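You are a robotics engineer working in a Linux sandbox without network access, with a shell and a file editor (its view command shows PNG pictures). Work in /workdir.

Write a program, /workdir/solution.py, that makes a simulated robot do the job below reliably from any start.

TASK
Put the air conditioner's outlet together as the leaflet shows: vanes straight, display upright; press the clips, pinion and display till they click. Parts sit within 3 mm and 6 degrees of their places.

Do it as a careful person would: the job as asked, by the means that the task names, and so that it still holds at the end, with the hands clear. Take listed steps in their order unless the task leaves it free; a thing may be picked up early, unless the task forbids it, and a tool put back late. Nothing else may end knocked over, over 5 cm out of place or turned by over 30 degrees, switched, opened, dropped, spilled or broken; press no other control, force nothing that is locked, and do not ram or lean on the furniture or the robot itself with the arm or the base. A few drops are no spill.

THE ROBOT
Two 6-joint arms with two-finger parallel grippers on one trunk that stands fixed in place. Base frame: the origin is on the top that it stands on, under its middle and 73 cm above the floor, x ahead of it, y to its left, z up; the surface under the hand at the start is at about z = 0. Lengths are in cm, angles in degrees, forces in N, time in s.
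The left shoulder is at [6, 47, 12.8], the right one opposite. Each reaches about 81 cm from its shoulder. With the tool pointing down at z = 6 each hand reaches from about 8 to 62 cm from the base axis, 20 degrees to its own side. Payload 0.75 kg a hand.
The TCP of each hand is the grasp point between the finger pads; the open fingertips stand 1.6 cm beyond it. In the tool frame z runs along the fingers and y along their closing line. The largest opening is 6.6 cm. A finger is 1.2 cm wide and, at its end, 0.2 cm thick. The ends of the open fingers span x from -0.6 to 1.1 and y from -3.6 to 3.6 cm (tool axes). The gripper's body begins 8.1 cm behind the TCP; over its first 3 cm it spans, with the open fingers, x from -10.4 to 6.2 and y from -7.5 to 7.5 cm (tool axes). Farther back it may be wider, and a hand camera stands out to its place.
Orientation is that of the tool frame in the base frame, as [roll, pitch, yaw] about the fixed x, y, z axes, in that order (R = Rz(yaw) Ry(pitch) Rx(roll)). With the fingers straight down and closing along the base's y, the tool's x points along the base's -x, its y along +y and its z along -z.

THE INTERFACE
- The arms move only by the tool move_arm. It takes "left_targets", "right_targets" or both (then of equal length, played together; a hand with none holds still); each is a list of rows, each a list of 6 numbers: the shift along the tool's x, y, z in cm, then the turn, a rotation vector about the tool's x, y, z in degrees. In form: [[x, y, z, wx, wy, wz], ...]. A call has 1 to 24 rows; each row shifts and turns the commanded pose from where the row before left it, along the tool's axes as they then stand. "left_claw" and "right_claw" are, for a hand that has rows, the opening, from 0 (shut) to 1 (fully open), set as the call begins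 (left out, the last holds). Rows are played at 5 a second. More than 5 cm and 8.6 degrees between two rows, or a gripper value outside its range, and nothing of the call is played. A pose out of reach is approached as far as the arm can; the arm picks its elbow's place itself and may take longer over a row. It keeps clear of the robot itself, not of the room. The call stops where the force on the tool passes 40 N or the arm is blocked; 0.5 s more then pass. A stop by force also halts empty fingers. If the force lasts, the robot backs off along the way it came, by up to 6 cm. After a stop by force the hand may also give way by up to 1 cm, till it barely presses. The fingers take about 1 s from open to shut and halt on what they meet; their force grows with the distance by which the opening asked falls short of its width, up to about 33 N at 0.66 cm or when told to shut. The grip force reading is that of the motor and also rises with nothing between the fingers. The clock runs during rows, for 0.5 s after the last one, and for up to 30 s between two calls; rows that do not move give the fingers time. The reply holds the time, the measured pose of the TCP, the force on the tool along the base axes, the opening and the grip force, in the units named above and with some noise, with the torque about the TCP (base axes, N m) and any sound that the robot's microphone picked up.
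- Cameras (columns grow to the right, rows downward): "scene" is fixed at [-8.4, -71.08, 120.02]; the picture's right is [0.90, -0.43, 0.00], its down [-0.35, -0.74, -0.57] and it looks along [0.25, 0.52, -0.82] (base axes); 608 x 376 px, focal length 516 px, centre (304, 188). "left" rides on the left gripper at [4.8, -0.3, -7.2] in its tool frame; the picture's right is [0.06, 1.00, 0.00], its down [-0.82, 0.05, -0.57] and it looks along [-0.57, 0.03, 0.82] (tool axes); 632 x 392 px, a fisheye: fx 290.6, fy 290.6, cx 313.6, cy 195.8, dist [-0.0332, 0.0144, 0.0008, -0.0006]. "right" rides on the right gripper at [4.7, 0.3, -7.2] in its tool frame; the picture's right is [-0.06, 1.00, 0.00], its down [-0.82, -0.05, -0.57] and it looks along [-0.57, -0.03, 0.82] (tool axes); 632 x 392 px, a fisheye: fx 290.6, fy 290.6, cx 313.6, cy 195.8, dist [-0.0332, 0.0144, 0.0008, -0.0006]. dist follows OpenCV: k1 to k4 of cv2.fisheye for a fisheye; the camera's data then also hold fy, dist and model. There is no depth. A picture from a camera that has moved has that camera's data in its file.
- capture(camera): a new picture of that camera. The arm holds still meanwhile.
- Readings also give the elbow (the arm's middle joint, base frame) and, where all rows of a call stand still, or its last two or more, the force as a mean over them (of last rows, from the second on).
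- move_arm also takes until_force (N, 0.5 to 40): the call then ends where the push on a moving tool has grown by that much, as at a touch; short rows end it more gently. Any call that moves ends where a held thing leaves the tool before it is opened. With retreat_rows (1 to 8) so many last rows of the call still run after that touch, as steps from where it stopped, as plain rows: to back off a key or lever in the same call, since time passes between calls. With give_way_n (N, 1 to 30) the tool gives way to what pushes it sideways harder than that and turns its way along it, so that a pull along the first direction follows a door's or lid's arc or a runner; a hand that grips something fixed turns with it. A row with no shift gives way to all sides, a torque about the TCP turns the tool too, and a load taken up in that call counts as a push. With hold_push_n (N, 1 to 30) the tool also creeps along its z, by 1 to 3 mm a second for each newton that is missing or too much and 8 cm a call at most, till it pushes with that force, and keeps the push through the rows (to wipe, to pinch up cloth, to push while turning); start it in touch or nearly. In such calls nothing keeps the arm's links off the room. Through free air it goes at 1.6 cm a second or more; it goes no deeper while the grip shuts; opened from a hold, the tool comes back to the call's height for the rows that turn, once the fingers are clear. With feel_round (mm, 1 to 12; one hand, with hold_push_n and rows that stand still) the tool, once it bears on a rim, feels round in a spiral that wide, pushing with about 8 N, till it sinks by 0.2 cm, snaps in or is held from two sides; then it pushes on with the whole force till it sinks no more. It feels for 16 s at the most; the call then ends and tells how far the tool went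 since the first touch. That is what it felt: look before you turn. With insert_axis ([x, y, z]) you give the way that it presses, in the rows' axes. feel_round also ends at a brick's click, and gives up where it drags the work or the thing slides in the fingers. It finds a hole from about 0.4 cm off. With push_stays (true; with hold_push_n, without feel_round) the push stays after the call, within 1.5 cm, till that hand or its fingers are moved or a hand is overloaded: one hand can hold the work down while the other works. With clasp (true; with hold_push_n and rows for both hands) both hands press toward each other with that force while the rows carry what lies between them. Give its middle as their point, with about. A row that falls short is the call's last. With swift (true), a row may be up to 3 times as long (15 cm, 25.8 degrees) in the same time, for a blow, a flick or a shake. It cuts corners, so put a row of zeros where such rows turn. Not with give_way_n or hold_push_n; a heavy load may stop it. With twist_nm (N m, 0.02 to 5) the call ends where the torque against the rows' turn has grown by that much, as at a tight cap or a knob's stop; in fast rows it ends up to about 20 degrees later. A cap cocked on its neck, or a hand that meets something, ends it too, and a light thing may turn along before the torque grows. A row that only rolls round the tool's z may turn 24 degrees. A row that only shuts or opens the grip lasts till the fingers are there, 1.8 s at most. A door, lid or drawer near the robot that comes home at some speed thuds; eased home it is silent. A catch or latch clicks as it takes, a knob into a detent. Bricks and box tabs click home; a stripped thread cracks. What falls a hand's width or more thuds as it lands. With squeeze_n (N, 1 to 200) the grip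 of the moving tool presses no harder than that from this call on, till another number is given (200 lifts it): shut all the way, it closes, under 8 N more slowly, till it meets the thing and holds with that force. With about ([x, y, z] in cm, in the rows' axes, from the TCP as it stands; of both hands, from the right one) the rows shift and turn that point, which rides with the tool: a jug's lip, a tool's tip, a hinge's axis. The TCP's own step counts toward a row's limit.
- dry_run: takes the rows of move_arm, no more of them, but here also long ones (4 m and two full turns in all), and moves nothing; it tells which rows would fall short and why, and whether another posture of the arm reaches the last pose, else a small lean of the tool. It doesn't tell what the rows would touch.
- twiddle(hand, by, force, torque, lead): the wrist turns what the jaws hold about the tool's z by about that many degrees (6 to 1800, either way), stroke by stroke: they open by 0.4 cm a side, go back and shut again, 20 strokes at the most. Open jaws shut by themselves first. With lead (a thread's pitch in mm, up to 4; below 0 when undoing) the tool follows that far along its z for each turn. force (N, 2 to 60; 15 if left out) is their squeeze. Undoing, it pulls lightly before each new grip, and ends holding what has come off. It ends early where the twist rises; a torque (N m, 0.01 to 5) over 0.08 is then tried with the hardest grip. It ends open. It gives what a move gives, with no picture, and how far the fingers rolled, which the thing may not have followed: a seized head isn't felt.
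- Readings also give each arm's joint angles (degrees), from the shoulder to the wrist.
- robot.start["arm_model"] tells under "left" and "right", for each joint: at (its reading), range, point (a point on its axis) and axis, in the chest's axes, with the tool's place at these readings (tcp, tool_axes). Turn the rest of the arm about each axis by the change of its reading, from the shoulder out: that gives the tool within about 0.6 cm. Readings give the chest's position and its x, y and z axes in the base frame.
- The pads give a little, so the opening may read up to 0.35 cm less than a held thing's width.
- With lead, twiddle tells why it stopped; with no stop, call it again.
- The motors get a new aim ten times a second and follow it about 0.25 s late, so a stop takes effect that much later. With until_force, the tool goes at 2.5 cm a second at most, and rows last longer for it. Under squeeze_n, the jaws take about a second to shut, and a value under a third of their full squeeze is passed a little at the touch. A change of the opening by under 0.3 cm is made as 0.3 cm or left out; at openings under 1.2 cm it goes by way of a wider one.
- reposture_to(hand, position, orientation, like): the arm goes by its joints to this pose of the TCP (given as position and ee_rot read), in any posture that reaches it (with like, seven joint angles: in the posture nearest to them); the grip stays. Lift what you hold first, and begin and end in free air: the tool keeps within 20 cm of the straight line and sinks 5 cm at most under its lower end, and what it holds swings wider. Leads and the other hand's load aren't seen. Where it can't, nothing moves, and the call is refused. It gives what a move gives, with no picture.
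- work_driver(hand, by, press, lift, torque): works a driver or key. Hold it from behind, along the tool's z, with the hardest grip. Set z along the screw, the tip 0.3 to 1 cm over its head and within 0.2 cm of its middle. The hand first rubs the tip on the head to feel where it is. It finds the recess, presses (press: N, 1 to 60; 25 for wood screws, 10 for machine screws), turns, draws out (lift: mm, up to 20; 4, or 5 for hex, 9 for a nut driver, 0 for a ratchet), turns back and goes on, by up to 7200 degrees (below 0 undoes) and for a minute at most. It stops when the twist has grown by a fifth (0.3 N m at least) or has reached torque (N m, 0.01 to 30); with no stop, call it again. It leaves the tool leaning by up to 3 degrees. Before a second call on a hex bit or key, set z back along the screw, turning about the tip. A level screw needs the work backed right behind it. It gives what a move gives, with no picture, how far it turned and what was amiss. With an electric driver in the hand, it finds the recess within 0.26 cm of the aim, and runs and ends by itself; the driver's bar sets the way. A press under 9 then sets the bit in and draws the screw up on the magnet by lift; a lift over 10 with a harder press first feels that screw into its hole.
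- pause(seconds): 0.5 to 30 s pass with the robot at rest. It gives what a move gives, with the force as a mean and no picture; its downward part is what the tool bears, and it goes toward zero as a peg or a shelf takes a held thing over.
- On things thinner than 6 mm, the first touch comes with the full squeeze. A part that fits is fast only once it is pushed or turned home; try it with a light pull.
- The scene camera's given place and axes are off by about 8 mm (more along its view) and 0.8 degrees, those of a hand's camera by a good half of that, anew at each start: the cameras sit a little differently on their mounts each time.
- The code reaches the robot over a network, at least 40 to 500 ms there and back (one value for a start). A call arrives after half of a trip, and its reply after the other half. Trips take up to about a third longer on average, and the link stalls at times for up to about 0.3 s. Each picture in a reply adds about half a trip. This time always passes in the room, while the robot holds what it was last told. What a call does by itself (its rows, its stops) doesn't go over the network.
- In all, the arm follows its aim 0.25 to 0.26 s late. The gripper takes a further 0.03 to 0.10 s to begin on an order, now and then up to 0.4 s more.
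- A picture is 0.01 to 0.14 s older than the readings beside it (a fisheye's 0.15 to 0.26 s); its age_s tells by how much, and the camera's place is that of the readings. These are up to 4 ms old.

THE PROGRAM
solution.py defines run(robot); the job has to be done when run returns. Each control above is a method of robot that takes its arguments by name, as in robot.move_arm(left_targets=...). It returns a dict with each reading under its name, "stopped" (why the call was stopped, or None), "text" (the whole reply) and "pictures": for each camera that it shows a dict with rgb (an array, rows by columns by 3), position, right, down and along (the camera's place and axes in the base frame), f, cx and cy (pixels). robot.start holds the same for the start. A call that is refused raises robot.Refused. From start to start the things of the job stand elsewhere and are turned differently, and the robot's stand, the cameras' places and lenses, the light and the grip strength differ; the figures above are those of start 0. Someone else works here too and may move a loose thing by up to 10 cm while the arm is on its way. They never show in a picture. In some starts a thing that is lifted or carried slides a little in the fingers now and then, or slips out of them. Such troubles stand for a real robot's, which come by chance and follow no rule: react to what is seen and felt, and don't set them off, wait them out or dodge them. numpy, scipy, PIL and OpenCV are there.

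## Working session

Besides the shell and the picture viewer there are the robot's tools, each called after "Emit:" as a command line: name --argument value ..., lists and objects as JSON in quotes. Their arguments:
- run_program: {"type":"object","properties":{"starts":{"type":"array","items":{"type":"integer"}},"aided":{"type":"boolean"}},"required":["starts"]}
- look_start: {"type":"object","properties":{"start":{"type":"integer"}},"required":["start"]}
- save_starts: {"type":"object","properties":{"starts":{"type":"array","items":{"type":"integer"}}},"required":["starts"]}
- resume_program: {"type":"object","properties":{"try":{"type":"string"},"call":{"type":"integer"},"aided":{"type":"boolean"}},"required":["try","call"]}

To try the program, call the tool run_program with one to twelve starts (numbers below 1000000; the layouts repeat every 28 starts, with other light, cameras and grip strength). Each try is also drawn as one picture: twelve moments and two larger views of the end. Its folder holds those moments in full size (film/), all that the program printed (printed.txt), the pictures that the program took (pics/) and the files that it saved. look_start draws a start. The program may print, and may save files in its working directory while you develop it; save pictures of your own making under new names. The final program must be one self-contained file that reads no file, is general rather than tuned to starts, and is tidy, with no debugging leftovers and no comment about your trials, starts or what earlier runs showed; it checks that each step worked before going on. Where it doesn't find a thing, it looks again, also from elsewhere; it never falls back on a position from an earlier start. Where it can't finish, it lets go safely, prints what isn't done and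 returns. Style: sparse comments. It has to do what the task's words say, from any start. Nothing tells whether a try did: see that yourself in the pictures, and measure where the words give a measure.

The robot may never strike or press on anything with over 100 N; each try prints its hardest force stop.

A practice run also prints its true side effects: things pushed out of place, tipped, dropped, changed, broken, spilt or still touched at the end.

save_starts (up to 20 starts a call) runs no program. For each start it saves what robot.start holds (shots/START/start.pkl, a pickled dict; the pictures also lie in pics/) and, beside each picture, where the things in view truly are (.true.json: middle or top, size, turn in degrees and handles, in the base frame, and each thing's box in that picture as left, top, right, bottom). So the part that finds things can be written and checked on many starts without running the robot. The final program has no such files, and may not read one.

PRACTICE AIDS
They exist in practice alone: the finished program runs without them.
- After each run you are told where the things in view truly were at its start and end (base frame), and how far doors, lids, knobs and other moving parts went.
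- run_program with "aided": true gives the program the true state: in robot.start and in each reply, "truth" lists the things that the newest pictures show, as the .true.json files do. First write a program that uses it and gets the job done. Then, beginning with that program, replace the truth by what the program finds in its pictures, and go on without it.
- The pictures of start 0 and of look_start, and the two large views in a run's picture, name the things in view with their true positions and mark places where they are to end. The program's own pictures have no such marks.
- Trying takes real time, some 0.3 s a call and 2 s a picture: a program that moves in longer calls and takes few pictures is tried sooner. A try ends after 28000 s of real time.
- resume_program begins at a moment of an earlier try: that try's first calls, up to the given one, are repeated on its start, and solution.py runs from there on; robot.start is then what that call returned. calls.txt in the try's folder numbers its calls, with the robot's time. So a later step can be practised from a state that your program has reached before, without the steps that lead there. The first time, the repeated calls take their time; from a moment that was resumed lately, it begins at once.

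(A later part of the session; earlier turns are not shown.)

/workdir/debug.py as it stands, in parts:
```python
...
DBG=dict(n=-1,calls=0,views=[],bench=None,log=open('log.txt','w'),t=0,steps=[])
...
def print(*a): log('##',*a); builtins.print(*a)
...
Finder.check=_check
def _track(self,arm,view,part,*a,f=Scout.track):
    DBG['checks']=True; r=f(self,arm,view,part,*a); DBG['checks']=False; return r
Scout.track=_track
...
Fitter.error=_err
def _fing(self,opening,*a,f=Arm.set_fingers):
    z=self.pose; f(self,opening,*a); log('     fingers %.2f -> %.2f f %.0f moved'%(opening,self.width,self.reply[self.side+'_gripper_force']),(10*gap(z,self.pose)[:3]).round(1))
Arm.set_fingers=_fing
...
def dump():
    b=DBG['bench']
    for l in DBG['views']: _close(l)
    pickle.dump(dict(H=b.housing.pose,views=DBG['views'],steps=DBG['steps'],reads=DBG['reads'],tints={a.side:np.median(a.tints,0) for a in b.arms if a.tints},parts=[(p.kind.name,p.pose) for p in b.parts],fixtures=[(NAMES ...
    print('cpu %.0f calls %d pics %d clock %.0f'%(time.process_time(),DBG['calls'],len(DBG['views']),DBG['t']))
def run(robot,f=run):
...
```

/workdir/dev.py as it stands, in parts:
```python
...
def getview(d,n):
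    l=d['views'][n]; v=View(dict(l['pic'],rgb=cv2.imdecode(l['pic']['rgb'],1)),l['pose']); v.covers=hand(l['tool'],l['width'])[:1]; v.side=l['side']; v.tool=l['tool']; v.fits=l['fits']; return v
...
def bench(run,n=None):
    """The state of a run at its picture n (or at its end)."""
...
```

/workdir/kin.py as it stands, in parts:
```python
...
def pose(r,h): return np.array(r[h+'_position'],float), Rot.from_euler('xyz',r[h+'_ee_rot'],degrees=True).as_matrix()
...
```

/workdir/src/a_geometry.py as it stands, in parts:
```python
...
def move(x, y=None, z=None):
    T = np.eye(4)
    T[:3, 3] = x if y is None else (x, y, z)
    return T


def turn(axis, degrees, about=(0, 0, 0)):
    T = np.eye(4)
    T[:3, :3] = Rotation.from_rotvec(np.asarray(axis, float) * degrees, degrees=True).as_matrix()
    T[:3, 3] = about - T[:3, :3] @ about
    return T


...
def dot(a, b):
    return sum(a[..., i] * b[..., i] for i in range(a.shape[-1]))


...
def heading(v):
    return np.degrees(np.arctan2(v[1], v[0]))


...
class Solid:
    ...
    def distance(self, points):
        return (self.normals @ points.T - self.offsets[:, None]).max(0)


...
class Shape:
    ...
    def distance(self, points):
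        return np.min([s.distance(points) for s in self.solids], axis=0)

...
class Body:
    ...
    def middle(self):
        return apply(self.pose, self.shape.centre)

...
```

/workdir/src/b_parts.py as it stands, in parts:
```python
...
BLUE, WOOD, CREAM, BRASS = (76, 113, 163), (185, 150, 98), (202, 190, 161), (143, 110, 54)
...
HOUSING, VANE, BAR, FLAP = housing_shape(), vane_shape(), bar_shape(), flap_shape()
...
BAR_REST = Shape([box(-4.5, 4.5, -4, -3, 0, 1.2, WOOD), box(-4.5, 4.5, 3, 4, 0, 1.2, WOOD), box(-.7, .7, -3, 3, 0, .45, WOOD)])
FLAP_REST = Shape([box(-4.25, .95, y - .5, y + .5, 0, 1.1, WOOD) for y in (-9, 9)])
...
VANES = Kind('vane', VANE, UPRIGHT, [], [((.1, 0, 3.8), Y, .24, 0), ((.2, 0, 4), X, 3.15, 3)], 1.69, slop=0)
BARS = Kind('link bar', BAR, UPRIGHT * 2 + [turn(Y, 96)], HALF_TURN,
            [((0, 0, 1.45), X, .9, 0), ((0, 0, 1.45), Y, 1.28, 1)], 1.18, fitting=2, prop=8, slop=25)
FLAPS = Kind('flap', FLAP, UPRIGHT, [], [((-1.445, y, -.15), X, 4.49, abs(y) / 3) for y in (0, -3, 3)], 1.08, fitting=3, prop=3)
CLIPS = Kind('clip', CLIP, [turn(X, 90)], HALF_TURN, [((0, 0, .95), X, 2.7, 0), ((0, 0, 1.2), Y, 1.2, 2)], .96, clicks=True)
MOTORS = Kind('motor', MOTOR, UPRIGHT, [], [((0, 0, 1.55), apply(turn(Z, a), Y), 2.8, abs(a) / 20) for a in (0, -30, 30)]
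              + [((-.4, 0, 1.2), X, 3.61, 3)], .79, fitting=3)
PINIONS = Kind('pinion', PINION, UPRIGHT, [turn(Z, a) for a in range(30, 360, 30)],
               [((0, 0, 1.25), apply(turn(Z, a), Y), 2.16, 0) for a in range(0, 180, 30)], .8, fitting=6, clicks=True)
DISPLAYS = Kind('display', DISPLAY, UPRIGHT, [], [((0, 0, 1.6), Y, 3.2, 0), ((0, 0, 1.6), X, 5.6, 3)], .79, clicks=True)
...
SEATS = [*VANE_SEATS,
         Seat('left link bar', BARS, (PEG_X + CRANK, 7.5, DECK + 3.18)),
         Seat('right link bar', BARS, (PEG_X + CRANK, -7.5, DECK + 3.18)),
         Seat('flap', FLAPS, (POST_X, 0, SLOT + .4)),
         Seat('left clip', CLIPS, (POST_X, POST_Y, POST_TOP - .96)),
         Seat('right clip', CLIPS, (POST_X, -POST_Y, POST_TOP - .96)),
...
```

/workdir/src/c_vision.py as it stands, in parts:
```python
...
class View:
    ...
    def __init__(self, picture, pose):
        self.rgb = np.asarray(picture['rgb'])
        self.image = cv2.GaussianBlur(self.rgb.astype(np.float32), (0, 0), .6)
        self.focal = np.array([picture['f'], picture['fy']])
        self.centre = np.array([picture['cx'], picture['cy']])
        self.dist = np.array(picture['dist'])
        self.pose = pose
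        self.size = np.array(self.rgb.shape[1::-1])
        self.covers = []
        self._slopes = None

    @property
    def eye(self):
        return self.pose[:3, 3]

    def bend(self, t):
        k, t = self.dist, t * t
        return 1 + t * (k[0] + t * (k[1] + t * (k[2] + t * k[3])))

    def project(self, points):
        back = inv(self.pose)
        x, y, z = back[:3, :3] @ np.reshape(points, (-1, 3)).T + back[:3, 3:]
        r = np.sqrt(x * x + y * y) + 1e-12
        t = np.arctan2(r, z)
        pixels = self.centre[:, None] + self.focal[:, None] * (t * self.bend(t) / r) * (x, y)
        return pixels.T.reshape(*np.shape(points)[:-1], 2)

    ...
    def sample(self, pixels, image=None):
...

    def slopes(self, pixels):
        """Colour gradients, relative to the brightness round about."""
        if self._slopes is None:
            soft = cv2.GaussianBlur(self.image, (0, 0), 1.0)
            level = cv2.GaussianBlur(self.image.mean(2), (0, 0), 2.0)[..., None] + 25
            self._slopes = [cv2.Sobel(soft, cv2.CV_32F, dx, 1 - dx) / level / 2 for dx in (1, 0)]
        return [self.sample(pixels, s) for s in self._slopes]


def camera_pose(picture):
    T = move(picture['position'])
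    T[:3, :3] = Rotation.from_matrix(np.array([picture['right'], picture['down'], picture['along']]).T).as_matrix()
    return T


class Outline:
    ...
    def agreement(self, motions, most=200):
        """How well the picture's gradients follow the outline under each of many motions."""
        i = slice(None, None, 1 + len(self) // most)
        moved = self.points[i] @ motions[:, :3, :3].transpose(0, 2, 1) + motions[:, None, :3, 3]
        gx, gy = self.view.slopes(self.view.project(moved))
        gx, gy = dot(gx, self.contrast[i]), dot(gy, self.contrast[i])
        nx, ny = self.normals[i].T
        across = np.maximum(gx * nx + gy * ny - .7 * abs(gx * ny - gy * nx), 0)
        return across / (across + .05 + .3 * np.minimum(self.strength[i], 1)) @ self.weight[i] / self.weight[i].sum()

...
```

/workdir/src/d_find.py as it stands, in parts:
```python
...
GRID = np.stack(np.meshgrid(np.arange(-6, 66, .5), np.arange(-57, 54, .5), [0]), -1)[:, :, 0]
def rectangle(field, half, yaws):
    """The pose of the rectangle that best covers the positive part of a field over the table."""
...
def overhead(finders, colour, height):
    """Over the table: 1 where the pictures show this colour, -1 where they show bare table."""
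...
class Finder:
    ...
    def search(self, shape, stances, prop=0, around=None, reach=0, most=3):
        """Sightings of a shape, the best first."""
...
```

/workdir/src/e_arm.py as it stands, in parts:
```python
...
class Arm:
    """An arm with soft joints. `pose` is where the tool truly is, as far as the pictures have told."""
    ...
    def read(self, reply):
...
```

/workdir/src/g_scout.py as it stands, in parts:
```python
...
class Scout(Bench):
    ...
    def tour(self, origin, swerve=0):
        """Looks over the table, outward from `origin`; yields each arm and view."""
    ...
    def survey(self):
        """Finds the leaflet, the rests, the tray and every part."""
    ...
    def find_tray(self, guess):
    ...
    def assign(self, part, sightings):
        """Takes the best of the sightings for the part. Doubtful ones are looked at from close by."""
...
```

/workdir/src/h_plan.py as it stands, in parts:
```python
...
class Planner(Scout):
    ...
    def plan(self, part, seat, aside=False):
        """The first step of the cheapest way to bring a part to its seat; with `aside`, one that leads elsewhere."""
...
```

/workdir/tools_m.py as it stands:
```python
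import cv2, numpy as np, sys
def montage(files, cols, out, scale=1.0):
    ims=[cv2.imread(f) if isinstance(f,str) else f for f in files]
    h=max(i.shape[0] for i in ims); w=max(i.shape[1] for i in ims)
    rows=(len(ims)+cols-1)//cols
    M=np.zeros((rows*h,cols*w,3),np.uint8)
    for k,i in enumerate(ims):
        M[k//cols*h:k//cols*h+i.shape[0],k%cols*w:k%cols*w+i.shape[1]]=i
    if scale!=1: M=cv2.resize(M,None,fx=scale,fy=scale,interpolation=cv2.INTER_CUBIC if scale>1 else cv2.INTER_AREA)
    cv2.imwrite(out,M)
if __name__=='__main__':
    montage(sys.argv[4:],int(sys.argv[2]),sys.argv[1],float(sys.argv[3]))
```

```bash
cd /workdir; cat src/g_scout.py src/h_plan.py
```

```text
# ---------------------------------------------------------------- knowing where things are

class Scout(Bench):
    def finder(self, arm, view, but=None):
        return Finder(view, np.median(arm.tints, 0), self.housing, self.things(but)[1:])

    def nearer(self, point):
        return min(self.arms, key=lambda arm: norm(point[:2] - arm.shoulder[:2]))

    def tour(self, origin, swerve=0):
        """Looks over the table, outward from `origin`; yields each arm and view."""
        x, y = GRID[..., 0], GRID[..., 1]
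        unseen = (x > -2) & (y < 44)
        while True:
            clear = np.min([b.distance(GRID.reshape(-1, 3) + .1 * Z) for b in (*self.fixtures[:3], self.leaflet)], 0)
            unseen &= clear.reshape(x.shape) > .5
            gain = cv2.blur(unseen.astype(np.float32), (45, 45)) * unseen
            if gain.max() < .06:
                return
            point = GRID.reshape(-1, 3)[(gain / (25 + norm(GRID - origin, axis=-1)) ** 2).argmax()]
            unseen &= norm(GRID - point, axis=-1) > 5
            arm = self.nearer(point)
            try:
                self.overlook(arm, point, 28, arm.bearing(point) + swerve, 5)
            except Trouble:
                continue
            view = self.look(arm)
            rays = GRID.reshape(-1, 3) - view.eye
            plain = (cast(view.eye, unit(rays), view.covers + self.fixtures[:3])[1] < 0) & (norm(rays, axis=1) < 38)
            plain = plain.reshape(x.shape) & view.inside(view.project(GRID), 6)
            unseen &= cv2.erode(plain.astype(np.uint8), np.ones((7, 7), np.uint8)) == 0
            yield arm, view

    def survey(self):
        """Finds the leaflet, the rests, the tray and every part."""
        views = list(self.tour(np.array([25, -70, 0])))
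        flap, = (p for p in self.parts if p.kind is FLAPS)
        self.leaflet.pose = move(100, 0, 0)
        finders = [self.finder(*v) for v in views]
        self.assign(flap, [s for f in finders for s in f.search(FLAP, FLAPS.usual, FLAPS.prop, most=2)])
        paper = overhead([self.finder(*v) for v in views], (170, 162, 150), 0)
        paper = np.where(GRID[..., 0] > self.housing.middle[0] + 8, np.minimum(3 * paper + 1.5, 1), 0)
        if flap.pose is not None:
            paper[flap.distance(GRID.reshape(-1, 3) + flap.middle * Z).reshape(paper.shape) < 1] = -1
            self.fixtures.append(Body(FLAP_REST, move(*flap.pose[:2, 3], 0) @ turn(Z, heading(flap.pose[:3, 0]))))
        self.leaflet.pose = rectangle(paper, (12, 20.7), range(-20, 21)) @ move(-12.2, 0, 0)
        finders = [self.finder(*v) for v in views]
        rest = max((s for f in finders for s in f.search(BAR_REST, VANES.usual, most=2)), default=None)
        if rest and rest.merit > .5:
            self.fixtures.append(Body(BAR_REST, rest.pose))
        self.find_tray(rectangle(overhead(finders, WOOD, .8), (8.15, 8.58), range(-90, 90, 3)))
        finders = [self.finder(*v) for v in views]
        for kind in (DISPLAYS, MOTORS, PINIONS, CLIPS, BARS):
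            sightings = [s for f in finders for s in f.search(kind.shape, kind.usual, kind.prop)]
            for part in self.parts:
                if part.kind is kind:
                    self.assign(part, sightings)

    def find_tray(self, guess):
        vanes = [p for p in self.parts if p.kind is VANES]
        arm = self.nearer(guess[:3, 3])
        for swerve in (0, 50, -50):
            self.overlook(arm, guess[:3, 3], 30, arm.bearing(guess[:3, 3]) + swerve)
            finder = self.finder(arm, self.look(arm))
            middle = rectangle(overhead([finder], WOOD, .8), (8.15, 8.58), range(-90, 90, 3))
            best = max(finder.check(FULL_TRAY, T @ turn(Z, a) @ move(-TRAY.centre[0], 0, 0), shift=.5)
                       for a in (0, 90, 180, 270) for T in (guess, middle))
            if best.merit > .45:
                self.tray = Body(TRAY, best.pose)
                self.fixtures.append(self.tray)
                for part, peg in zip(vanes, TRAY_PEGS):
                    part.pose = best.pose @ peg
                return
            guess = middle
        raise Trouble('the tray of vanes was not found')

    def stock(self):
        pegs = np.array([(self.tray.pose @ peg)[:3, 3] for peg in TRAY_PEGS])
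        return [p for p in self.things() if p.shape is VANE and norm(pegs - p.pose[:3, 3], axis=1).min() < 1]

    def follow_tray(self, view):
        group = [self.tray, *self.stock()]
        others = [b for b in self.things() if b not in group]
        D, support, _ = fit(view, group, self.tray.middle, spread(np.eye(4), [.5, .5, .15], [.7, .7, 2.5]), others, tries=2)
        if support > .55:
            for body in group:
                body.pose = D @ body.pose

    def assign(self, part, sightings):
        """Takes the best of the sightings for the part. Doubtful ones are looked at from close by."""
        tried = []
        for sighting in sorted(sightings, reverse=True):
            others = [p.middle for p in self.parts if p.kind is part.kind and p.pose is not None]
            if sighting.merit < .3 or len(tried) > 3:
                break
            if any(norm((sighting.middle - p)[:2]) < .4 * part.shape.radius + .6 for p in others + tried):
                continue
            part.pose = sighting.pose
            if sighting.merit > (.9 if part.kind.prop or part.fallen else .68) or self.inspect(part, least=.5):
                return True
            tried.append(sighting.middle)
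            part.pose = None
        return False

    def inspect(self, part, swerve=0, least=.4):
        """Looks at a part from close by; says whether it is there."""
        arm = self.nearer(part.middle)
        try:
            self.overlook(arm, part.middle, 16 + .6 * part.shape.radius, arm.bearing(part.middle) + swerve)
        except Trouble:
            return False
        return self.track(arm, self.look(arm), part, .5, least)

    def track(self, arm, view, part, shift=.3, least=.4):
        """Finds the part again in a view, at or near where it was."""
        if part in self.stock():
            self.follow_tray(view)
        finder = self.finder(arm, view, part)
        prop = max(part.kind.prop, 5 * part.fallen)
        best = finder.check(part.shape, part.pose, prop, shift, part.handled)
        if best.merit < .55:
            stances = part.shape.stances if part.handled else part.kind.usual
            found = finder.search(part.shape, stances, prop, part.middle, 13 + part.shape.radius)
            if part.handled and best.merit < .45:
                found.append(finder.check(part.shape, part.pose, 15, .8, True))
            best = max([best, *(s for s in found if s.merit > max(.5, best.merit + .08))])
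        if best.merit > least:
            part.pose = best.pose
        return best.merit > least

    def seek(self, part):
        """Searches the table for a part that is not where it should be."""
        origin = self.housing.middle if part.lost_at is None else part.lost_at
        for swerve in (0, 70):
            for arm, view in self.tour(origin, swerve):
                finder = self.finder(arm, view)
                sightings = finder.search(part.shape, part.kind.usual, part.kind.prop)
                if self.assign(part, sightings + finder.search(part.shape, part.shape.stances, 8)):
                    return
        raise Trouble('a %s was not found' % part.kind.name)


# ---------------------------------------------------------------- planning the way from the table to the seat

class Relief:
    """The heights of some bodies over the table, each grown by a margin."""

    CELL, CORNER, SIZE = .2, np.array([-20, -75]), np.array([500, 750])

    def __init__(self, bodies, margin):
        self.heights = np.full(self.SIZE, margin, np.float32)
        for body in bodies:
            for solid in body.shape.solids:
                corners = apply(body.pose, solid.corners)
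                (i0, j0), (i1, j1) = self.cells(corners.min(0) - margin), self.cells(corners.max(0) + margin) + 1
                x, y = ((np.arange(a, b) + .5) * self.CELL + c for a, b, c in zip((i0, j0), (i1, j1), self.CORNER))
                n = solid.normals @ body.pose[:3, :3].T
                offsets = solid.offsets + n @ body.pose[:3, 3] + margin
                up = np.where(abs(n[:, 2]) < 1e-4, 1e-4, n[:, 2])
                z = (offsets - n[:, 0] * x[:, None, None] - n[:, 1] * y[:, None]) / up
                top, patch = z[..., up > 0].min(-1), self.heights[i0:i1, j0:j1]
                patch[:] = np.where(top > z[..., up < 0].max(-1), np.maximum(patch, top), patch)

    def cells(self, points):
        return np.clip(((points[..., :2] - self.CORNER) / self.CELL).astype(int), 0, self.SIZE - 1)

    def under(self, points):
        cells = self.cells(points)
        return self.heights[cells[..., 0], cells[..., 1]]

    def cleared(self, points):
        return (points[..., 2] > self.under(points)).all(-1)

    def bare_spot(self, near, pull):
        """A roomy place on the table, drawn toward a point."""
        bare = (self.under(GRID) < 1.5) & (abs(GRID - (27, 0, 0)) < (23, 40, 1)).all(-1)
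        room = np.minimum(cv2.distanceTransform(bare.astype(np.uint8), cv2.DIST_L2, 5) / 2, 6)
        return GRID.reshape(-1, 3)[(room - pull * norm(GRID - near, axis=-1)).argmax()]


FINGER_PROBES = Shape(fingers_shape(.02).solids, .45).points
PALM_PROBES = Shape(PALM.solids, 1.2).points
Place = namedtuple('Place', 'pose guided cost')
Step = namedtuple('Step', 'arm grasp width place end final')


class Planner(Scout):
    def seat_pose(self, seat):
        return self.housing.pose @ move(seat.at)

    def efforts(self, kind, pose, reliefs, spare, chosen=True):
        """What it costs each arm to hold a part at `pose` with each grasp, the fingers `spare` wider."""
        grasps, (tight, loose, wide) = kind.grasps, reliefs
        T = pose @ grasps.poses
        lean, askew = np.degrees(np.arccos(np.clip(-T[:, 2, 2], -1, 1))), np.degrees(np.arcsin(np.minimum(abs(T[:, 2, 1]), 1)))
        efforts = np.full((2, len(T)), np.inf)
        i = np.flatnonzero(np.isfinite(grasps.costs) & (lean < 68) & (askew < 28) & chosen)
        if len(i):
            efforts[:, i] = [arm.strain(T[i]) + grasps.costs[i] + (lean[i] / 30) ** 2 + askew[i] / 10 for arm in self.arms]
            i = i[np.isfinite(efforts[:, i]).any(0)]
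            turns, places = T[i, :3, :3].transpose(0, 2, 1), T[i, None, :3, 3]
            opening = np.minimum(grasps.widths[i] + spare, Arm.OPEN)[:, None, None]
            fingers = (FINGER_PROBES + opening / 2 * np.sign(FINGER_PROBES) * Y) @ turns + places
            palm = PALM_PROBES @ turns + places
            free = tight.cleared(fingers) & wide.cleared(palm)
            efforts[:, i] += np.where(free, 2.0 * ~loose.cleared(fingers + .4 * Z) + 1.0 * ~wide.cleared(palm - .7 * Z), np.inf)
        for arm, failed, blame in self.mishaps:
            alike = (norm(T[:, :3, 3] - failed[:3, 3], axis=1) < 2.5) & ((T[:, :3, :3] * failed[:3, :3]).sum((1, 2)) > 2.9)
            efforts[self.arms.index(arm)] += blame * alike
        return efforts

    def places(self, part, relief):
        """Where the part can be put down on its way."""
        found = []
        if part.kind is VANES:
            pegs = [self.tray.pose @ peg for peg in TRAY_PEGS] + [self.seat_pose(seat) for seat in VANE_SEATS]
            others = [p.pose[:3, 3] for p in self.things(part) if p.shape is VANE]
            found = [Place(T, True, 0) for T in pegs if all(norm(T[:3, 3] - p) > 2 for p in others)]
        spots = {tuple(relief.bare_spot((x, y, 0), pull))
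                 for x, y, pull in ((12, 0, .6), (40, 0, .6), (13, -9, .4), (13, 9, .4), (30, -28, .3), (16, 24, .3))}
        stances, odds = part.shape.stances
        for stance, odd in zip(stances, odds):
            upright = stance[2, 2] > .95
            if upright or odd > .6 * odds.max() or stance[2, :3] @ part.pose[2, :3] > .95:
                for spot, yaw in product(spots, range(0, 360, 20)):
                    pose = move(spot) @ turn(Z, yaw) @ stance
                    if (relief.under(apply(pose, part.shape.points[::7])) < 1.5).all():
                        found.append(Place(pose, False, 8 * (part.kind is VANES and upright)))
        return found

    def plan(self, part, seat, aside=False):
        """The first step of the cheapest way to bring a part to its seat; with `aside`, one that leads elsewhere."""
        kind, grasps, others = part.kind, part.kind.grasps, self.things(part)
        reliefs = [Relief(others, margin) for margin in (.12, .5, 1.0)]
        lean = np.degrees(np.arccos(np.clip(-grasps.poses[:, 2, 2], -1, 1)))
        places = [Place(self.seat_pose(seat) @ twin, True, 0) for twin in kind.twins]
        seats = len(places)
        puts = [self.efforts(kind, p.pose, reliefs, .5, grasps.fitting) + lean / 6 for p in places]
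        first = self.efforts(kind, part.pose, reliefs, 1.0)
        for a, arm in enumerate(self.arms):
            if arm.held is part:
                unlike = (np.linalg.norm((arm.grip @ grasps.poses - np.eye(4)) * (3, 3, 3, 1), axis=(1, 2)))
                first[:] = np.inf
                first[a, np.where(np.isfinite(grasps.costs), unlike, np.inf).argmin()] = 0
        takes, slips = [], {}
        if aside or (first + np.min(puts, 0)).min() > 8:
            places += [p for p in self.places(part, reliefs[2]) if not p.guided or
                       min(norm(p.pose[:3, 3] - T[:3, 3]) for T in (part.pose, places[0].pose)) > 1.5]
        for n, place in list(enumerate(places))[seats:]:
            takes.append(self.efforts(kind, place.pose, reliefs, 1.0))
            tips = np.arange(-kind.slop // 5, kind.slop // 5 + 1)
            put = np.array([np.roll(takes[-1].reshape(-1, len(PITCHES)), -k, 1).reshape(2, -1) + .3 * k * k for k in tips])
            slips[n] = tips[put.argmin(0)]
            puts.append(put.min(0) + place.cost + place.guided * np.where(grasps.fitting, lean / 6, 6))
        puts, left = np.array(puts), np.r_[np.zeros(seats), np.full(len(takes), np.inf)]
        for _ in range(4 if takes else 0):
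            left[seats:] = 7 + (np.array(takes) + (puts + left[:, None, None]).min(0)).min((1, 2))
        left[:seats] += 1e3 * aside
        total = first + puts + left[:, None, None]
        n, a, g = np.unravel_index(total.argmin(), total.shape)
        if total[n, a, g] > 500:
            raise Trouble('there is no way to bring the %s to its place' % kind.name)
        tipped = g if n < seats else g - g % len(PITCHES) + (g + slips[n][a, g]) % len(PITCHES)
        end = places[n].pose @ grasps.poses[tipped] @ inv(grasps.poses[g])
        return Step(self.arms[a], grasps.poses[g], grasps.widths[g], places[n], end, n < seats)
```

```bash
cd /workdir; cat src/i_hands.py src/j_job.py; cat dev.py
```

```text
# ---------------------------------------------------------------- picking up and putting down

class Handler(Planner):
    def hover(self, arm, T, part):
        """The pose over T from which the open fingers clear everything."""
        for rise in np.arange(2, 9, .5):
            above = move(rise * Z) @ T
            if self.room(arm, above, arm.OPEN) > .9 and lowest(hand(above, arm.OPEN)) > part.middle[2] + 1.5:
                break
        return above

    def confirm(self, arm, part):
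        """Looks for the part under the hand. Says whether it lies as was thought."""
        before = part.pose
        if not self.track(arm, self.look(arm), part, least=.25 if part.faint else .4):
            part.faint = self.inspect(part, 40) or self.inspect(part, -40)
            if not part.faint:
                part.lose(part.middle)
            return False
        part.pose = min((part.pose @ twin for twin in part.kind.twins), key=lambda T: norm(gap(before, T)[3:]))
        moved = gap(before, part.pose, apply(before, part.shape.centre))
        return norm(moved[:3]) < .8 and norm(moved[3:5]) < 6 and (abs(moved[5]) < 8 or part.kind is PINIONS)

    def pick(self, part, step):
        """Takes hold of a part and lifts it. Returns False if it turned out to lie otherwise than was thought."""
        arm = step.arm
        self.travel(arm, self.hover(arm, part.pose @ step.grasp, part), part.pose @ step.grasp)
        if arm.width < arm.OPEN - .3:
            arm.set_fingers(arm.OPEN)
        if not self.confirm(arm, part):
            return False
        goal, others = part.pose @ step.grasp, self.things(part)
        openings = [min(step.width + spare, arm.OPEN) for spare in (1.8, 1.4, 1.0, .8)]
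        arm.set_fingers(next((w for w in openings if clearance(hand(goal, w), others) > .35), openings[-1]))
        top = apply(part.pose, part.shape.corners)[:, 2].max()
        clear = move(max(top + .4 - lowest(hand(goal, arm.width)[:1]), .8) * Z) @ goal
        arm.play(arm.line(move(.7 * Z) @ clear, .7))
        arm.steer(clear, step=.35)
        if arm.steer(goal, step=.3, push=4) > .3:
            arm.rise(3)
            raise Trouble('the fingers could not get round the ' + part.kind.name, 1.5)
        arm.relax()
        arm.set_fingers(0)
        part.seat, part.handled, part.faint = None, True, False
        if arm.empty or abs(arm.width + .1 - step.width) > .15 + .2 * step.width:
            arm.set_fingers(max(openings[-2], arm.width + .6))
            arm.rise(3)
            raise Trouble('the fingers missed the ' + part.kind.name, 1.5)
        arm.held, arm.grip, arm.support = part, inv(arm.pose) @ part.pose, None
        arm.grip = move(-apply(arm.grip @ step.grasp, PAD)[1] * Y) @ arm.grip
        lifted = move(2.4 * Z) @ arm.pose
        if part.pose[2, 3] > .5 and part.kind is VANES:
            arm.rise(.3)
            arm.steer(lifted, step=.4)
        else:
            arm.rise(2.4)
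        return True

    def match_grip(self, arm):
        """Looks how the part sits in the fingers. Returns how far it had turned, and how well the picture shows it."""
        view, things = self.look(arm), self.things()
        view.covers = hand(arm.pose, arm.width)[:1]
        if arm.empty:
            raise Trouble('the %s has slipped out' % arm.held.kind.name, 0)

        def match(shift, tilt, tries):
            cov = spread(arm.pose, shift, tilt)
            D = fit(view, self.load(arm), apply(arm.pose, PAD), cov, things, tries, (6, 4, 2.5))[0]
            return D, Outline(view, self.load(arm, D @ arm.pose), things).support(things)

        D, support = match([.02, .015, .04], [.4, 1, .4], 0) if arm.support else match([.12, .05, .1], [1.5, 3, 1.5], 2)
        usual = arm.support or .75
        for limit, shift, tilt in ((.87, .3, 8), (.6, .7, 25)):
            if support < limit * usual:
                loose, better = match([shift, .08, shift], [3, tilt, 3], 6)
                if better > max(support + .15, .7 * usual):
                    D, support = loose, better
        arm.grip, arm.support = inv(arm.pose) @ D @ arm.pose @ arm.grip, arm.support or support
        return norm(rotvec(D)), support

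    def feel_grip(self, arm):
        turned, support = self.match_grip(arm)
        if turned > 9 or support < .33:
            raise Trouble('the %s has slid in the fingers' % arm.held.kind.name, .5)

    def take_stock(self, arm):
        """After a mishap: finds out, over bare table, whether and how the part is still held."""
        part = arm.held
        with suppress(Trouble):
            if not arm.empty:
                self.stand_by(arm)
                arm.support = None
                if self.match_grip(arm)[1] < .45:
                    return self.shed(arm)
        part.pose = arm.pose @ arm.grip
        if arm.empty:
            arm.held = None
            part.lose(arm.pose[:3, 3])

    def let_go(self, arm):
        part = arm.held
        arm.relax()
        part.pose, arm.held = arm.pose @ arm.grip, None
        arm.set_fingers(min(arm.width + 1.1, arm.OPEN))
        top = apply(part.pose, part.shape.corners)[:, 2].max()
        arm.rise(max(top + 2 - lowest(hand(arm.pose, arm.width)[:1]), 2))
        arm.set_fingers(arm.OPEN)

    def stand_by(self, arm):
        relief = Relief(self.things(), 1.0)
        for near in (arm.pose[:3, 3], self.rest(arm)[:3, 3] * (1, .6, 0)):
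            spot = relief.bare_spot(near, .2)
            with suppress(Trouble):
                return self.travel(arm, move(spot + 7.5 * Z) @ facing(arm.bearing(spot)))

    def shed(self, arm):
        """Lowers what is held till it bears on something, however it sits in the fingers."""
        part = arm.held
        arm.steer(move((1.2 - arm.pose[2, 3]) * Z) @ arm.pose, step=.3, push=3)
        self.let_go(arm)
        part.lose(arm.pose[:3, 3])

    def set_down(self, step):
        arm, part = step.arm, step.arm.held
        self.travel(arm, move(2.5 * Z) @ step.end @ inv(arm.grip), step.end @ inv(arm.grip))
        self.feel_grip(arm)
        goal = move(-lowest([Body(part.shape, step.end)]) * Z) @ step.end @ inv(arm.grip)
        arm.play(arm.line(move(1.2 * Z) @ goal, .5))
        arm.steer(move(.5 * Z) @ goal, step=.35)
        arm.steer(move(-.4 * Z) @ goal, push=2.5)
        self.let_go(arm)
        part.pose = step.place.pose

    def insert(self, step):
        """Lowers the held part onto what guides it. Where it bears on a rim, it is tried a little to the side."""
        arm, part, kind = step.arm, step.arm.held, step.arm.held.kind
        heard, aside = arm.clicks, 0

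        def over(height):
            return move(aside + height * Z) @ step.end @ inv(arm.grip)

        def height():
            return -gap(arm.pose, over(0), apply(arm.pose, foot))[2]

        self.travel(arm, over(kind.entry + 2.6), over(0))
        self.feel_grip(arm)
        arm.play(arm.line(over(kind.entry + 1.4), .5))
        part.offered = step.final
        for attempt in range(8):
            foot, aside = arm.grip[:3, 3], apply(turn(Z, 137.5 * attempt), X) * .075 * attempt ** .5
            arm.steer(over(kind.entry + .8), foot, .3)
            self.feel_grip(arm)
            arm.steer(over(kind.entry + .15), foot, .15)
            arm.steer(over(kind.entry - .45), foot, .15, push=5)
            if height() < kind.entry - .17:
                arm.steer(over(-.15), foot, .25, .3, push=4)
                if kind.clicks and step.final:
                    part.clicked = arm.clicks > heard or arm.press(26, over(-.35))
                elif height() > .2:
                    arm.steer(over(-.15), foot, .15, .3, push=9)
                if part.clicked or height() < .25 + .15 * kind.clicks:
                    self.let_go(arm)
                    part.pose = step.end if part.clicked else part.pose
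                    return
            arm.rise(kind.entry + 1.6 - height())
        raise Trouble('the %s would not go in' % kind.name)

    def tap_home(self, arm, part, grasp):
        """Presses on top of a part with the fingertips, till it clicks."""
        top = apply(part.pose, part.shape.hi * Z)
        goal = facing(heading(-(part.pose @ grasp)[:3, 0]))
        goal = move(top - apply(goal, PAD)) @ goal
        self.travel(arm, move(2 * Z) @ goal)
        arm.set_fingers(.3 * part.shape.radius)
        self.look(arm)
        heard = arm.clicks
        arm.play(arm.line(move(1.2 * Z) @ goal, .5))
        arm.steer(move(.4 * Z) @ goal, step=.3)
        arm.steer(move(-.4 * Z) @ goal, push=4)
        part.clicked = arm.clicks > heard or arm.press(36, move(-.7 * Z) @ goal)
        arm.rise(2.5)
        arm.set_fingers(arm.OPEN)


# ---------------------------------------------------------------- the job

class Fitter(Handler):
    def error(self, part, seat):
        """The motion from a seat to where the part is."""
        ends = [self.seat_pose(seat) @ twin for twin in part.kind.twins]
        v = min((gap(end, part.pose, apply(end, part.shape.centre)) for end in ends), key=lambda v: norm(v[3:]))
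        return v * (1, 1, 1, 1, 1, part.kind is not PINIONS)

    def in_place(self, part, seat):
        if part.pose is None:
            return False
        v = self.error(part, seat)
        return norm(v[:2]) < .22 and abs(v[2]) < .35 and norm(v[3:5]) < 4.5 and abs(v[5]) < 4

    def occupant(self, seat):
        return next((p for p in self.parts if p.seat is seat), None)

    def choose(self, seat):
        free = [p for p in self.parts if p.kind is seat.kind and p.seat is None]
        place = self.seat_pose(seat)[:3, 3]
        return min(free, key=lambda p: 1e3 if p.pose is None else norm(p.middle - place) - 20 * p.middle[2] * (p.kind is BARS))

    def advance(self, part, seat, aside=False):
        """Takes the part one step toward its seat. Returns the step if it was carried out."""
        if part.pose is None:
            self.seek(part)
        step = self.plan(part, seat, aside)
        arm, stage = step.arm, part.pose
        try:
            if not arm.held:
                if not self.pick(part, step):
                    return None
                self.feel_grip(arm)
            stage = step.end
            (self.insert if step.place.guided else self.set_down)(step)
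            if not part.clicked:
                self.confirm(arm, part)
            if step.final and part.kind.clicks and not part.clicked and self.in_place(part, seat):
                self.tap_home(arm, part, step.grasp)
            return step
        except Trouble as trouble:
            print(trouble)
            self.mishaps.append((arm, stage @ step.grasp, trouble.blame))
            if arm.held:
                self.take_stock(arm)

    def mount(self, seat):
        part = self.choose(seat)
        for _ in range(14):
            step = self.advance(part, seat)
            if step and step.final:
                if part.clicked if part.kind.clicks else self.in_place(part, seat):
                    part.seat = seat
                    return
                self.mishaps.append((step.arm, step.end @ step.grasp, 1))
            if part.kind is BARS and part.offered and part.pose is not None:
                self.set_aside(part)
                self.secure([s for s in VANE_SEATS if s.at[1] * seat.at[1] > 0])
            part.offered = False
        raise Trouble('the %s could not be put in' % seat.name)

    def set_aside(self, part):
        seat = next(seat for seat in SEATS if seat.kind is part.kind)
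        if not any(self.advance(part, seat, True) for _ in range(8)):
            raise Trouble('a %s could not be moved out of the way' % part.kind.name)

    def review(self, seats):
        """Looks at mounted parts again. Those that are off lose their seats."""
        middle = np.mean([self.seat_pose(seat)[:3, 3] for seat in seats], 0)
        arm = self.nearer(middle)
        self.overlook(arm, middle, 21)
        view = self.look(arm)
        for part in filter(None, map(self.occupant, seats)):
            if not (part.clicked or self.track(arm, view, part, least=.3) and self.in_place(part, part.seat)):
                if not any(self.inspect(part, swerve, .3) and self.in_place(part, part.seat) for swerve in (30, -30)):
                    part.seat = None

    def secure(self, seats):
        """Mounts what is missing of these seats, till a last look finds all in place."""
        for _ in range(4):
            for seat in seats:
                if not self.occupant(seat):
                    self.mount(seat)
            self.review(seats)
            if all(map(self.occupant, seats)):
                return
        raise Trouble('some parts would not stay in place')

    def prepare(self):
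        for arm in self.arms:
            self.calibrate(arm)
        self.settle_frame()
        self.survey()
        for part in self.things():
            if part in self.parts and (abs(apply(inv(self.housing.pose), part.middle)[:2]) < (7, 21)).all():
                self.set_aside(part)

    def assemble(self):
        for group in (SEATS[:4], SEATS[7:3:-1], SEATS[8:9], SEATS[9:10], SEATS[10:11]):
            self.secure(group)
        for seat in SEATS[11:]:
            self.mount(seat)
        for group in (SEATS[8:9], SEATS[9:10]):
            self.secure(group)

    def withdraw(self):
        for arm in self.arms:
            if arm.held:
                self.stand_by(arm)
                self.shed(arm)
            with suppress(Trouble):
                self.park(arm)


def run(robot):
    fitter = Fitter(robot)
    try:
        fitter.prepare()
        fitter.assemble()
    except (Trouble, robot.Refused) as trouble:
        print('Stopped:', trouble)
    fitter.withdraw()
    missing = [seat.name for seat in SEATS if not fitter.occupant(seat)]
    print('Not done: ' + ', '.join(missing) if missing else 'The outlet is put together.')
import glob,pickle,sys,json,os,time
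sys.path.insert(0,"/workdir")
for _f in sorted(glob.glob('/workdir/src/[a-y]_*.py')): exec(compile(open(_f).read(),_f,'exec'))
from tools_m import montage
np.set_printoptions(suppress=True,precision=2,linewidth=170)
def draw(view,bodies,others=(),box_=None,s=2,g=.7,label='',col=True):
    im=(255*(view.rgb[:,:,::-1]/255.)**g).astype(np.uint8)
    x0,y0,x1,y1=box_ or (0,0,im.shape[1],im.shape[0])
    im=cv2.copyMakeBorder(im,200,200,200,200,0)[y0+200:y1+200,x0+200:x1+200]
    im=cv2.resize(im,None,fx=s,fy=s,interpolation=cv2.INTER_CUBIC)
    if bodies:
        o=Outline(view,bodies,others,limit=9999)
        if len(o):
            off,q=o.candidates(2); ok=((q>.25)&(abs(off)<1.2)).any(1)
            for p,k in zip(o.pixels,ok):
                u=((p-(x0,y0)+.5)*s-.5).round().astype(int)
                if 0<=u[0]<im.shape[1]-1 and 0<=u[1]<im.shape[0]-1: im[u[1]:u[1]+1+(s>2.5),u[0]:u[0]+1+(s>2.5)]=(0,255,0) if k else (0,0,255)
    cv2.putText(im,str(label),(4,16),0,.55,(0,255,255),2)
    return im
def around(view,P,r):
    u=view.project(P).round().astype(int); u=np.clip(u,0,view.size); return (u[0]-r,u[1]-r,u[0]+r,u[1]+r)
def reading(r,h):
    T=move(r[h+'_position']); T[:3,:3]=Rotation.from_euler('xyz',r[h+'_ee_rot'],degrees=True).as_matrix(); return T
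def bundle(make,par,free,items,rounds=(4,3,2.5,2.5),sig=.15,verbose=True,spacing=.12):
    """items: dicts view, poses (list), others, cov (prior on each item's common motion), about. Refines par & poses."""
    par=dict(par); p0=np.array([par[k] for k in free]); n=len(free)
    for it in items: it.setdefault('v',np.zeros(6))
    for span in rounds:
        S=Shape(make(par),spacing); dP=[]
        for k in free:
            q=dict(par); q[k]+=1e-3; dP.append((Shape(make(q),spacing,S.counts).points-S.points)/1e-3)
        dP=np.array(dP); data=[]
        for it in items:
            bs=[Body(S,T) for T in it['poses']]; o=Outline(it['view'],bs,it.get('others',()))
            if len(o)<20: data.append(None); continue
            J=o.sensitivity(it['about']); Rs=np.array([T[:3,:3] for T in it['poses']])[o.owner]
            Jp=np.einsum('ni,nij,knj->nk',J[:,:3],Rs,dP[:,o.index]); data.append((o,o.candidates(span),J,Jp))
        x=np.zeros(n+6*len(items)); cur=np.array([par[k] for k in free])
        for sg in np.linspace(span*.6,span*.3,5):
            H=np.zeros((len(x),len(x))); b=np.zeros(len(x)); H[:n,:n]=np.eye(n)/sig**2; b[:n]=-(cur+x[:n]-p0)/sig**2
            for i,(it,d) in enumerate(zip(items,data)):
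                sl=np.r_[n+6*i:n+6*i+6]; pr=np.linalg.inv(it['cov']); H[np.ix_(sl,sl)]+=pr; b[sl]-=pr@(it['v']+x[sl])
                if d is None: continue
                o,f,J,Jp=d; idx=np.r_[:n,sl]; A=np.hstack([Jp,J]); m,w=o.match(f,A@x[idx],sg); w=w*.4
                H[np.ix_(idx,idx)]+=(A.T*w)@A; b[idx]+=A.T@(w*m)
            x+=np.linalg.solve(H,b)
        for k,d in zip(free,x): par[k]+=d
        for i,it in enumerate(items):
            v=x[n+6*i:n+6*i+6]; D=nudge(v,it['about']); it['poses']=[D@T for T in it['poses']]; it['v']=it['v']+v
    sd=np.sqrt(np.diag(np.linalg.inv(H)))[:n]
    S=Shape(make(par),spacing)
    if verbose:
        print(' '.join('%s=%.3f(%d)'%(k,par[k],1000*e) for k,e in zip(free,sd)))
        print('support',np.array([Outline(it['view'],[Body(S,T) for T in it['poses']],it.get('others',())).support() for it in items]))
    return par,S
def bundle2(make,par,free,groups,rounds=(4,3,2.5,2.5),sig=.15,spacing=.12):
    """groups: dict(views=[(view,arg)], pose, cov, about); make(par,arg) -> solids."""
    par=dict(par); p0=np.array([par[k] for k in free]); n=len(free)
    for g in groups: g.setdefault('v',np.zeros(6))
    for span in rounds:
        cache={}; data=[]
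        for i,g in enumerate(groups):
            for v,arg in g['views']:
                if arg not in cache:
                    S=Shape(make(par,arg),spacing); cache[arg]=S,np.array([(Shape(make({**par,k:par[k]+1e-3},arg),spacing,S.counts).points-S.points)/1e-3 for k in free])
                S,dP=cache[arg]; o=Outline(v,[Body(S,g['pose'])],g.get('others',()))
                if 'keep' in g:
                    k=g['keep'](S.points[o.index])
                    for a in ('points','normals','pixels','contrast','strength','owner','index','weight'): setattr(o,a,getattr(o,a)[k])
                if len(o)<20: continue
                J=o.sensitivity(g['about']); data.append((i,o,o.candidates(span),np.hstack([np.einsum('ni,ij,knj->nk',J[:,:3],g['pose'][:3,:3],dP[:,o.index]),J])))
        x=np.zeros(n+6*len(groups)); cur=np.array([par[k] for k in free])
        for sg in np.linspace(span*.6,span*.3,5):
            H=np.zeros((len(x),len(x))); b=np.zeros(len(x)); H[:n,:n]=np.eye(n)/sig**2; b[:n]=-(cur+x[:n]-p0)/sig**2
            for i,g in enumerate(groups):
                sl=np.r_[n+6*i:n+6*i+6]; pr=np.linalg.inv(g['cov']); H[np.ix_(sl,sl)]+=pr; b[sl]-=pr@(g['v']+x[sl])
            for i,o,f,A in data:
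                idx=np.r_[:n,n+6*i:n+6*i+6]; m,w=o.match(f,A@x[idx],sg); w=w*.4
                H[np.ix_(idx,idx)]+=(A.T*w)@A; b[idx]+=A.T@(w*m)
            x+=np.linalg.solve(H,b)
        for k,d in zip(free,x): par[k]+=d
        for i,g in enumerate(groups):
            v=x[n+6*i:n+6*i+6]; g['pose']=nudge(v,g['about'])@g['pose']; g['v']=g['v']+v
    sd=np.sqrt(np.diag(np.linalg.inv(H)))[:n]
    print(' '.join('%s=%.3f(%d)'%(k,par[k],1000*e) for k,e in zip(free,sd)))
    print('support',np.array([o.support() for i,o,f,A in data]))
    return par
def load_views(run):
    d=pickle.load(open(f'/workdir/runs/{run}/log.pkl','rb')); out=[]
    for l in d['views']:
        if run<'017' and 0: l['pose']=move(0,0,.3)@l['pose']; l['tool']=move(0,0,.3)@l['tool']
        v=View(dict(l['pic'],rgb=cv2.imdecode(l['pic']['rgb'],1)),l['pose']); v.covers=hand(l['tool'],l['width'])[:1]; v.side=l['side']; v.tool=l['tool']; v.tag=l['tag']; out.append(v)
    return d['H'],out
def truth(start):
    out={}
    for c in ('scene','left','right'):
        for t in json.load(open(f'/workdir/shots/{start%28}/pics/000_{c}.true.json'))['things']: out[t['name'],tuple(t['centre'])]=t
    return list(out.values())
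def tri(*obs):
    A=np.zeros((3,3)); b=np.zeros(3)
    for v,p in obs:
        d=v.rays(np.array(p,float)); M=np.eye(3)-np.outer(d,d); A+=M; b+=M@v.eye
    return np.linalg.solve(A,b)
def scene(start):
    return View(pickle.load(open(f'/workdir/shots/{start}/start.pkl','rb'))['pictures']['scene'])
def plot(series,w=460,h=300,title=''):
    im=np.full((h,w,3),255,np.uint8); al=np.concatenate([np.ravel(s) for s in series]); lo,hi=al.min(),al.max()+1e-9
    step=10**np.floor(np.log10(hi-lo)-.3)
    for t in np.arange(np.ceil(lo/step),hi/step)*step:
        y=int(h-10-(t-lo)/(hi-lo)*(h-30)); cv2.line(im,(0,y),(w,y),(225,225,225)); cv2.putText(im,'%g'%round(t,4),(0,y),0,.35,(90,90,90))
    for s,c in zip(series,[(0,0,0),(0,0,220),(220,0,0),(0,150,0),(200,0,200),(0,150,200)]):
        p=np.c_[np.linspace(35,w-5,len(s)),h-10-(np.array(s)-lo)/(hi-lo)*(h-30)].astype(int); cv2.polylines(im,[p],False,c,1,cv2.LINE_AA)
        for u in p: cv2.circle(im,tuple(u),2,c,-1)
    cv2.putText(im,title,(60,14),0,.5,(0,0,0)); return im
SH=dict(HOUSING=HOUSING,VANE=VANE,BAR=BAR,FLAP=FLAP,CLIP=CLIP,MOTOR=MOTOR,PINION=PINION,DISPLAY=DISPLAY,FULL_TRAY=FULL_TRAY,BAR_REST=BAR_REST,TRAY=TRAY)
def getview(d,n):
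    l=d['views'][n]; v=View(dict(l['pic'],rgb=cv2.imdecode(l['pic']['rgb'],1)),l['pose']); v.covers=hand(l['tool'],l['width'])[:1]; v.side=l['side']; v.tool=l['tool']; v.fits=l['fits']; return v
def loadrun(run): return pickle.load(open(f'/workdir/runs/{run}/log.pkl','rb'))
def show(run,ns,r=90,s=2.5,cols=4,k=None,full=False,out='tmp/m.png'):
    d=loadrun(run); ims=[]
    for n in ns:
        v=getview(d,n); fs=[f for f in v.fits if f[0] not in('HOUSING','F','TRAY')]
        f=(fs[k] if k is not None else max(fs,key=lambda f:f[2])) if fs else None
        b=[Body(SH[f[0]],v.pose@f[1])] if f else []
        ims.append(draw(v,b,v.covers,None if full or not b else around(v,b[0].middle,r),s=s,label='%d %s'%(n,'%s %.2f'%(f[0],f[2]) if f else '')))
    montage(ims,cols,out)
class Fake:
    def __init__(s,st): s.start=pickle.load(open(f'/workdir/shots/{st%28}/start.pkl','rb'))
    def dry_run(s,**k): return dict(text='')
def bench(run,n=None):
    """The state of a run at its picture n (or at its end)."""
    d=loadrun(run); b=Fitter(Fake(int(run.split('start')[1]))); b.housing=Body(HOUSING,d['H']); b.leaflet.pose=d['leaflet']
    for p,T in zip(b.parts,[T for _,T in d['parts']] if n is None else d['views'][n]['parts']): p.pose=T
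    b.fixtures+=[Body(SH.get(k,FLAP_REST),T) for k,T in d['fixtures'][3:]]; b.tray=next((f for f in b.fixtures if f.shape is TRAY),None)
    for a in b.arms:
        a.tints=[d['tints'][a.side]]
        l=[l for l in d['views'][:None if n is None else n+1] if l['side']==a.side][-1]; a.q=a.solve(l['tool']); a.pose=a.predict(a.q); a.width=l['width']; a.mount=inv(l['tool'])@l['pose']
    return b,d
```

```bash
cd /workdir; python3 - <<'E'
import re
def sub(f,a,b,n=1):
    s=open(f).read(); assert s.count(a)>=1,(f,a); s=s.replace(a,b) if n==0 else s.replace(a,b,n); open(f,'w').write(s)
f='src/c_vision.py'
sub(f,"""        self.image = cv2.GaussianBlur(self.rgb.astype(np.float32), (0, 0), .6)
""","")
sub(f,"""        self.covers = []
        self._slopes = None

""","""        self.covers = []

    @property
    @lru_cache(2)
    def image(self):
        return cv2.GaussianBlur(self.rgb.astype(np.float32), (0, 0), .6)

    @property
    @lru_cache(2)
    def slopes(self):
        \"\"\"Colour gradients, relative to the brightness round about.\"\"\"
        soft = cv2.GaussianBlur(self.image, (0, 0), 1.0)
        level = cv2.GaussianBlur(self.image.mean(2), (0, 0), 2.0)[..., None] + 25
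        return [cv2.Sobel(soft, cv2.CV_32F, dx, 1 - dx) / level / 2 for dx in (1, 0)]

""")
s=open(f).read()
i=s.index("\n    def slopes(self, pixels):"); j=s.index("\n\ndef camera_pose")
s=s[:i]+s[j:]
s=s.replace("""        gx, gy = self.view.slopes(self.view.project(moved))
        gx, gy = dot(gx, self.contrast[i]), dot(gy, self.contrast[i])
""","""        pixels = self.view.project(moved)
        gx, gy = (dot(self.view.sample(pixels, slope), self.contrast[i]) for slope in self.view.slopes)
""")
open(f,'w').write(s)
f='src/g_scout.py'
s=open(f).read()
i=s.index("        views = list(self.tour(np.array([25"); j=s.index("    def find_tray")
s=s[:i]+'''        def finders():
            return (self.finder(arm, view) for arm, view in views)

        views = list(self.tour(np.array([25, -70, 0])))
        flap, = (p for p in self.parts if p.kind is FLAPS)
        self.leaflet.pose = move(100, 0, 0)
        self.assign(flap, [s for f in finders() for s in f.search(FLAP, FLAPS.usual, FLAPS.prop, most=2)])
        paper = overhead(finders(), (170, 162, 150), 0)
        paper = np.where(GRID[..., 0] > self.housing.middle[0] + 8, np.minimum(3 * paper + 1.5, 1), 0)
        if flap.pose is not None:
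            paper[flap.distance(GRID.reshape(-1, 3) + flap.middle * Z).reshape(paper.shape) < 1] = -1
            self.fixtures.append(Body(FLAP_REST, move(*flap.pose[:2, 3], 0) @ turn(Z, heading(flap.pose[:3, 0]))))
        self.leaflet.pose = rectangle(paper, (12, 20.7), range(-20, 21)) @ move(-12.2, 0, 0)
        wood = overhead(finders(), WOOD, .8)
        rest = max((s for f in finders() for s in f.search(BAR_REST, VANES.usual, most=2)), default=None)
        if rest and rest.merit > .5:
            self.fixtures.append(Body(BAR_REST, rest.pose))
        self.find_tray(rectangle(wood, (8.15, 8.58), range(-90, 90, 3)))
        sightings = {kind: [] for kind in (DISPLAYS, MOTORS, PINIONS, CLIPS, BARS)}
        for finder in finders():
            for kind, found in sightings.items():
                found += finder.search(kind.shape, kind.usual, kind.prop)
        for kind, part in product(sightings, self.parts):
            if part.kind is kind:
                self.assign(part, sightings[kind])

'''+s[j:]
open(f,'w').write(s)
f='debug.py'
sub(f,"def _track(self,arm,view,part,*a,f=Scout.track):\n    DBG['checks']=True; r=f(self,arm,view,part,*a);","def _track(self,arm,view,part,*a,f=Scout.track,**k):\n    DBG['checks']=True; r=f(self,arm,view,part,*a,**k);")
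sub(f,"print('cpu %.0f calls %d pics %d clock %.0f'%(time.process_time(),","import resource; print('MB %d cpu %.0f calls %d pics %d clock %.0f'%(resource.getrusage(0).ru_maxrss/1024,time.process_time(),")
sub(f,"def _fing(self,opening,*a,f=Arm.set_fingers):\n    z=self.pose; f(self,opening,*a);","def _fing(self,opening,*a,f=Arm.set_fingers,**k):\n    z=self.pose; f(self,opening,*a,**k);")
E
sed -n 1,35p src/c_vision.py | head -5; grep -n "slopes" src/*.py dev.py; python3 build.py debug.py; cat > tmp/mem.py <<'E'
import resource
exec(open('/workdir/dev.py').read())
def mb(): return resource.getrusage(0).ru_maxrss//1024
print('import',mb())
b,d=bench('021_start9',58); print('bench',mb())
views=[(getattr(b,d['views'][n]['side']),getview(d,n)) for n in range(28,52)]
for p in b.parts: p.pose=None
b.fixtures=b.fixtures[:3]
b.tour=lambda *a: views; b.inspect=lambda *a,**k: True; b.find_tray=lambda g: print('tray',g[:3,3])
t=time.process_time(); b.survey(); print('survey',mb(),time.process_time()-t)
for p in b.parts:
    if p.pose is not None: print(p.kind.name,p.middle)
for p in b.parts:
    if p.pose is not None:
        s=b.plan(p,next(s for s in SEATS if s.kind is p.kind)); print(p.kind.name,s.final,mb())
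E
export OMP_NUM_THREADS=1 OPENBLAS_NUM_THREADS=1; python3 tmp/mem.py
```

```text
# ---------------------------------------------------------------- pictures and edge fitting

class View:
src/c_vision.py:24:    def slopes(self):
src/c_vision.py:128:        gx, gy = (dot(self.view.sample(pixels, slope), self.contrast[i]) for slope in self.view.slopes)
import 85
bench 115
tray [23.  33.5  0. ]
survey 234 24.096210285
link bar [ 15.62 -20.42   1.7 ]
link bar [23.2  -3.05  2.99]
flap [42.18  0.23  1.48]
clip [ 12.59 -16.34   0.56]
clip [ 19.76 -27.69   0.57]
motor [ 54.71 -33.71   1.45]
pinion [ 40.34 -20.78   0.83]
display [ 39.51 -28.7    1.08]
link bar True 234
link bar True 234
flap True 234
clip False 234
clip False 234
motor True 234
pinion True 234
display False 234
```

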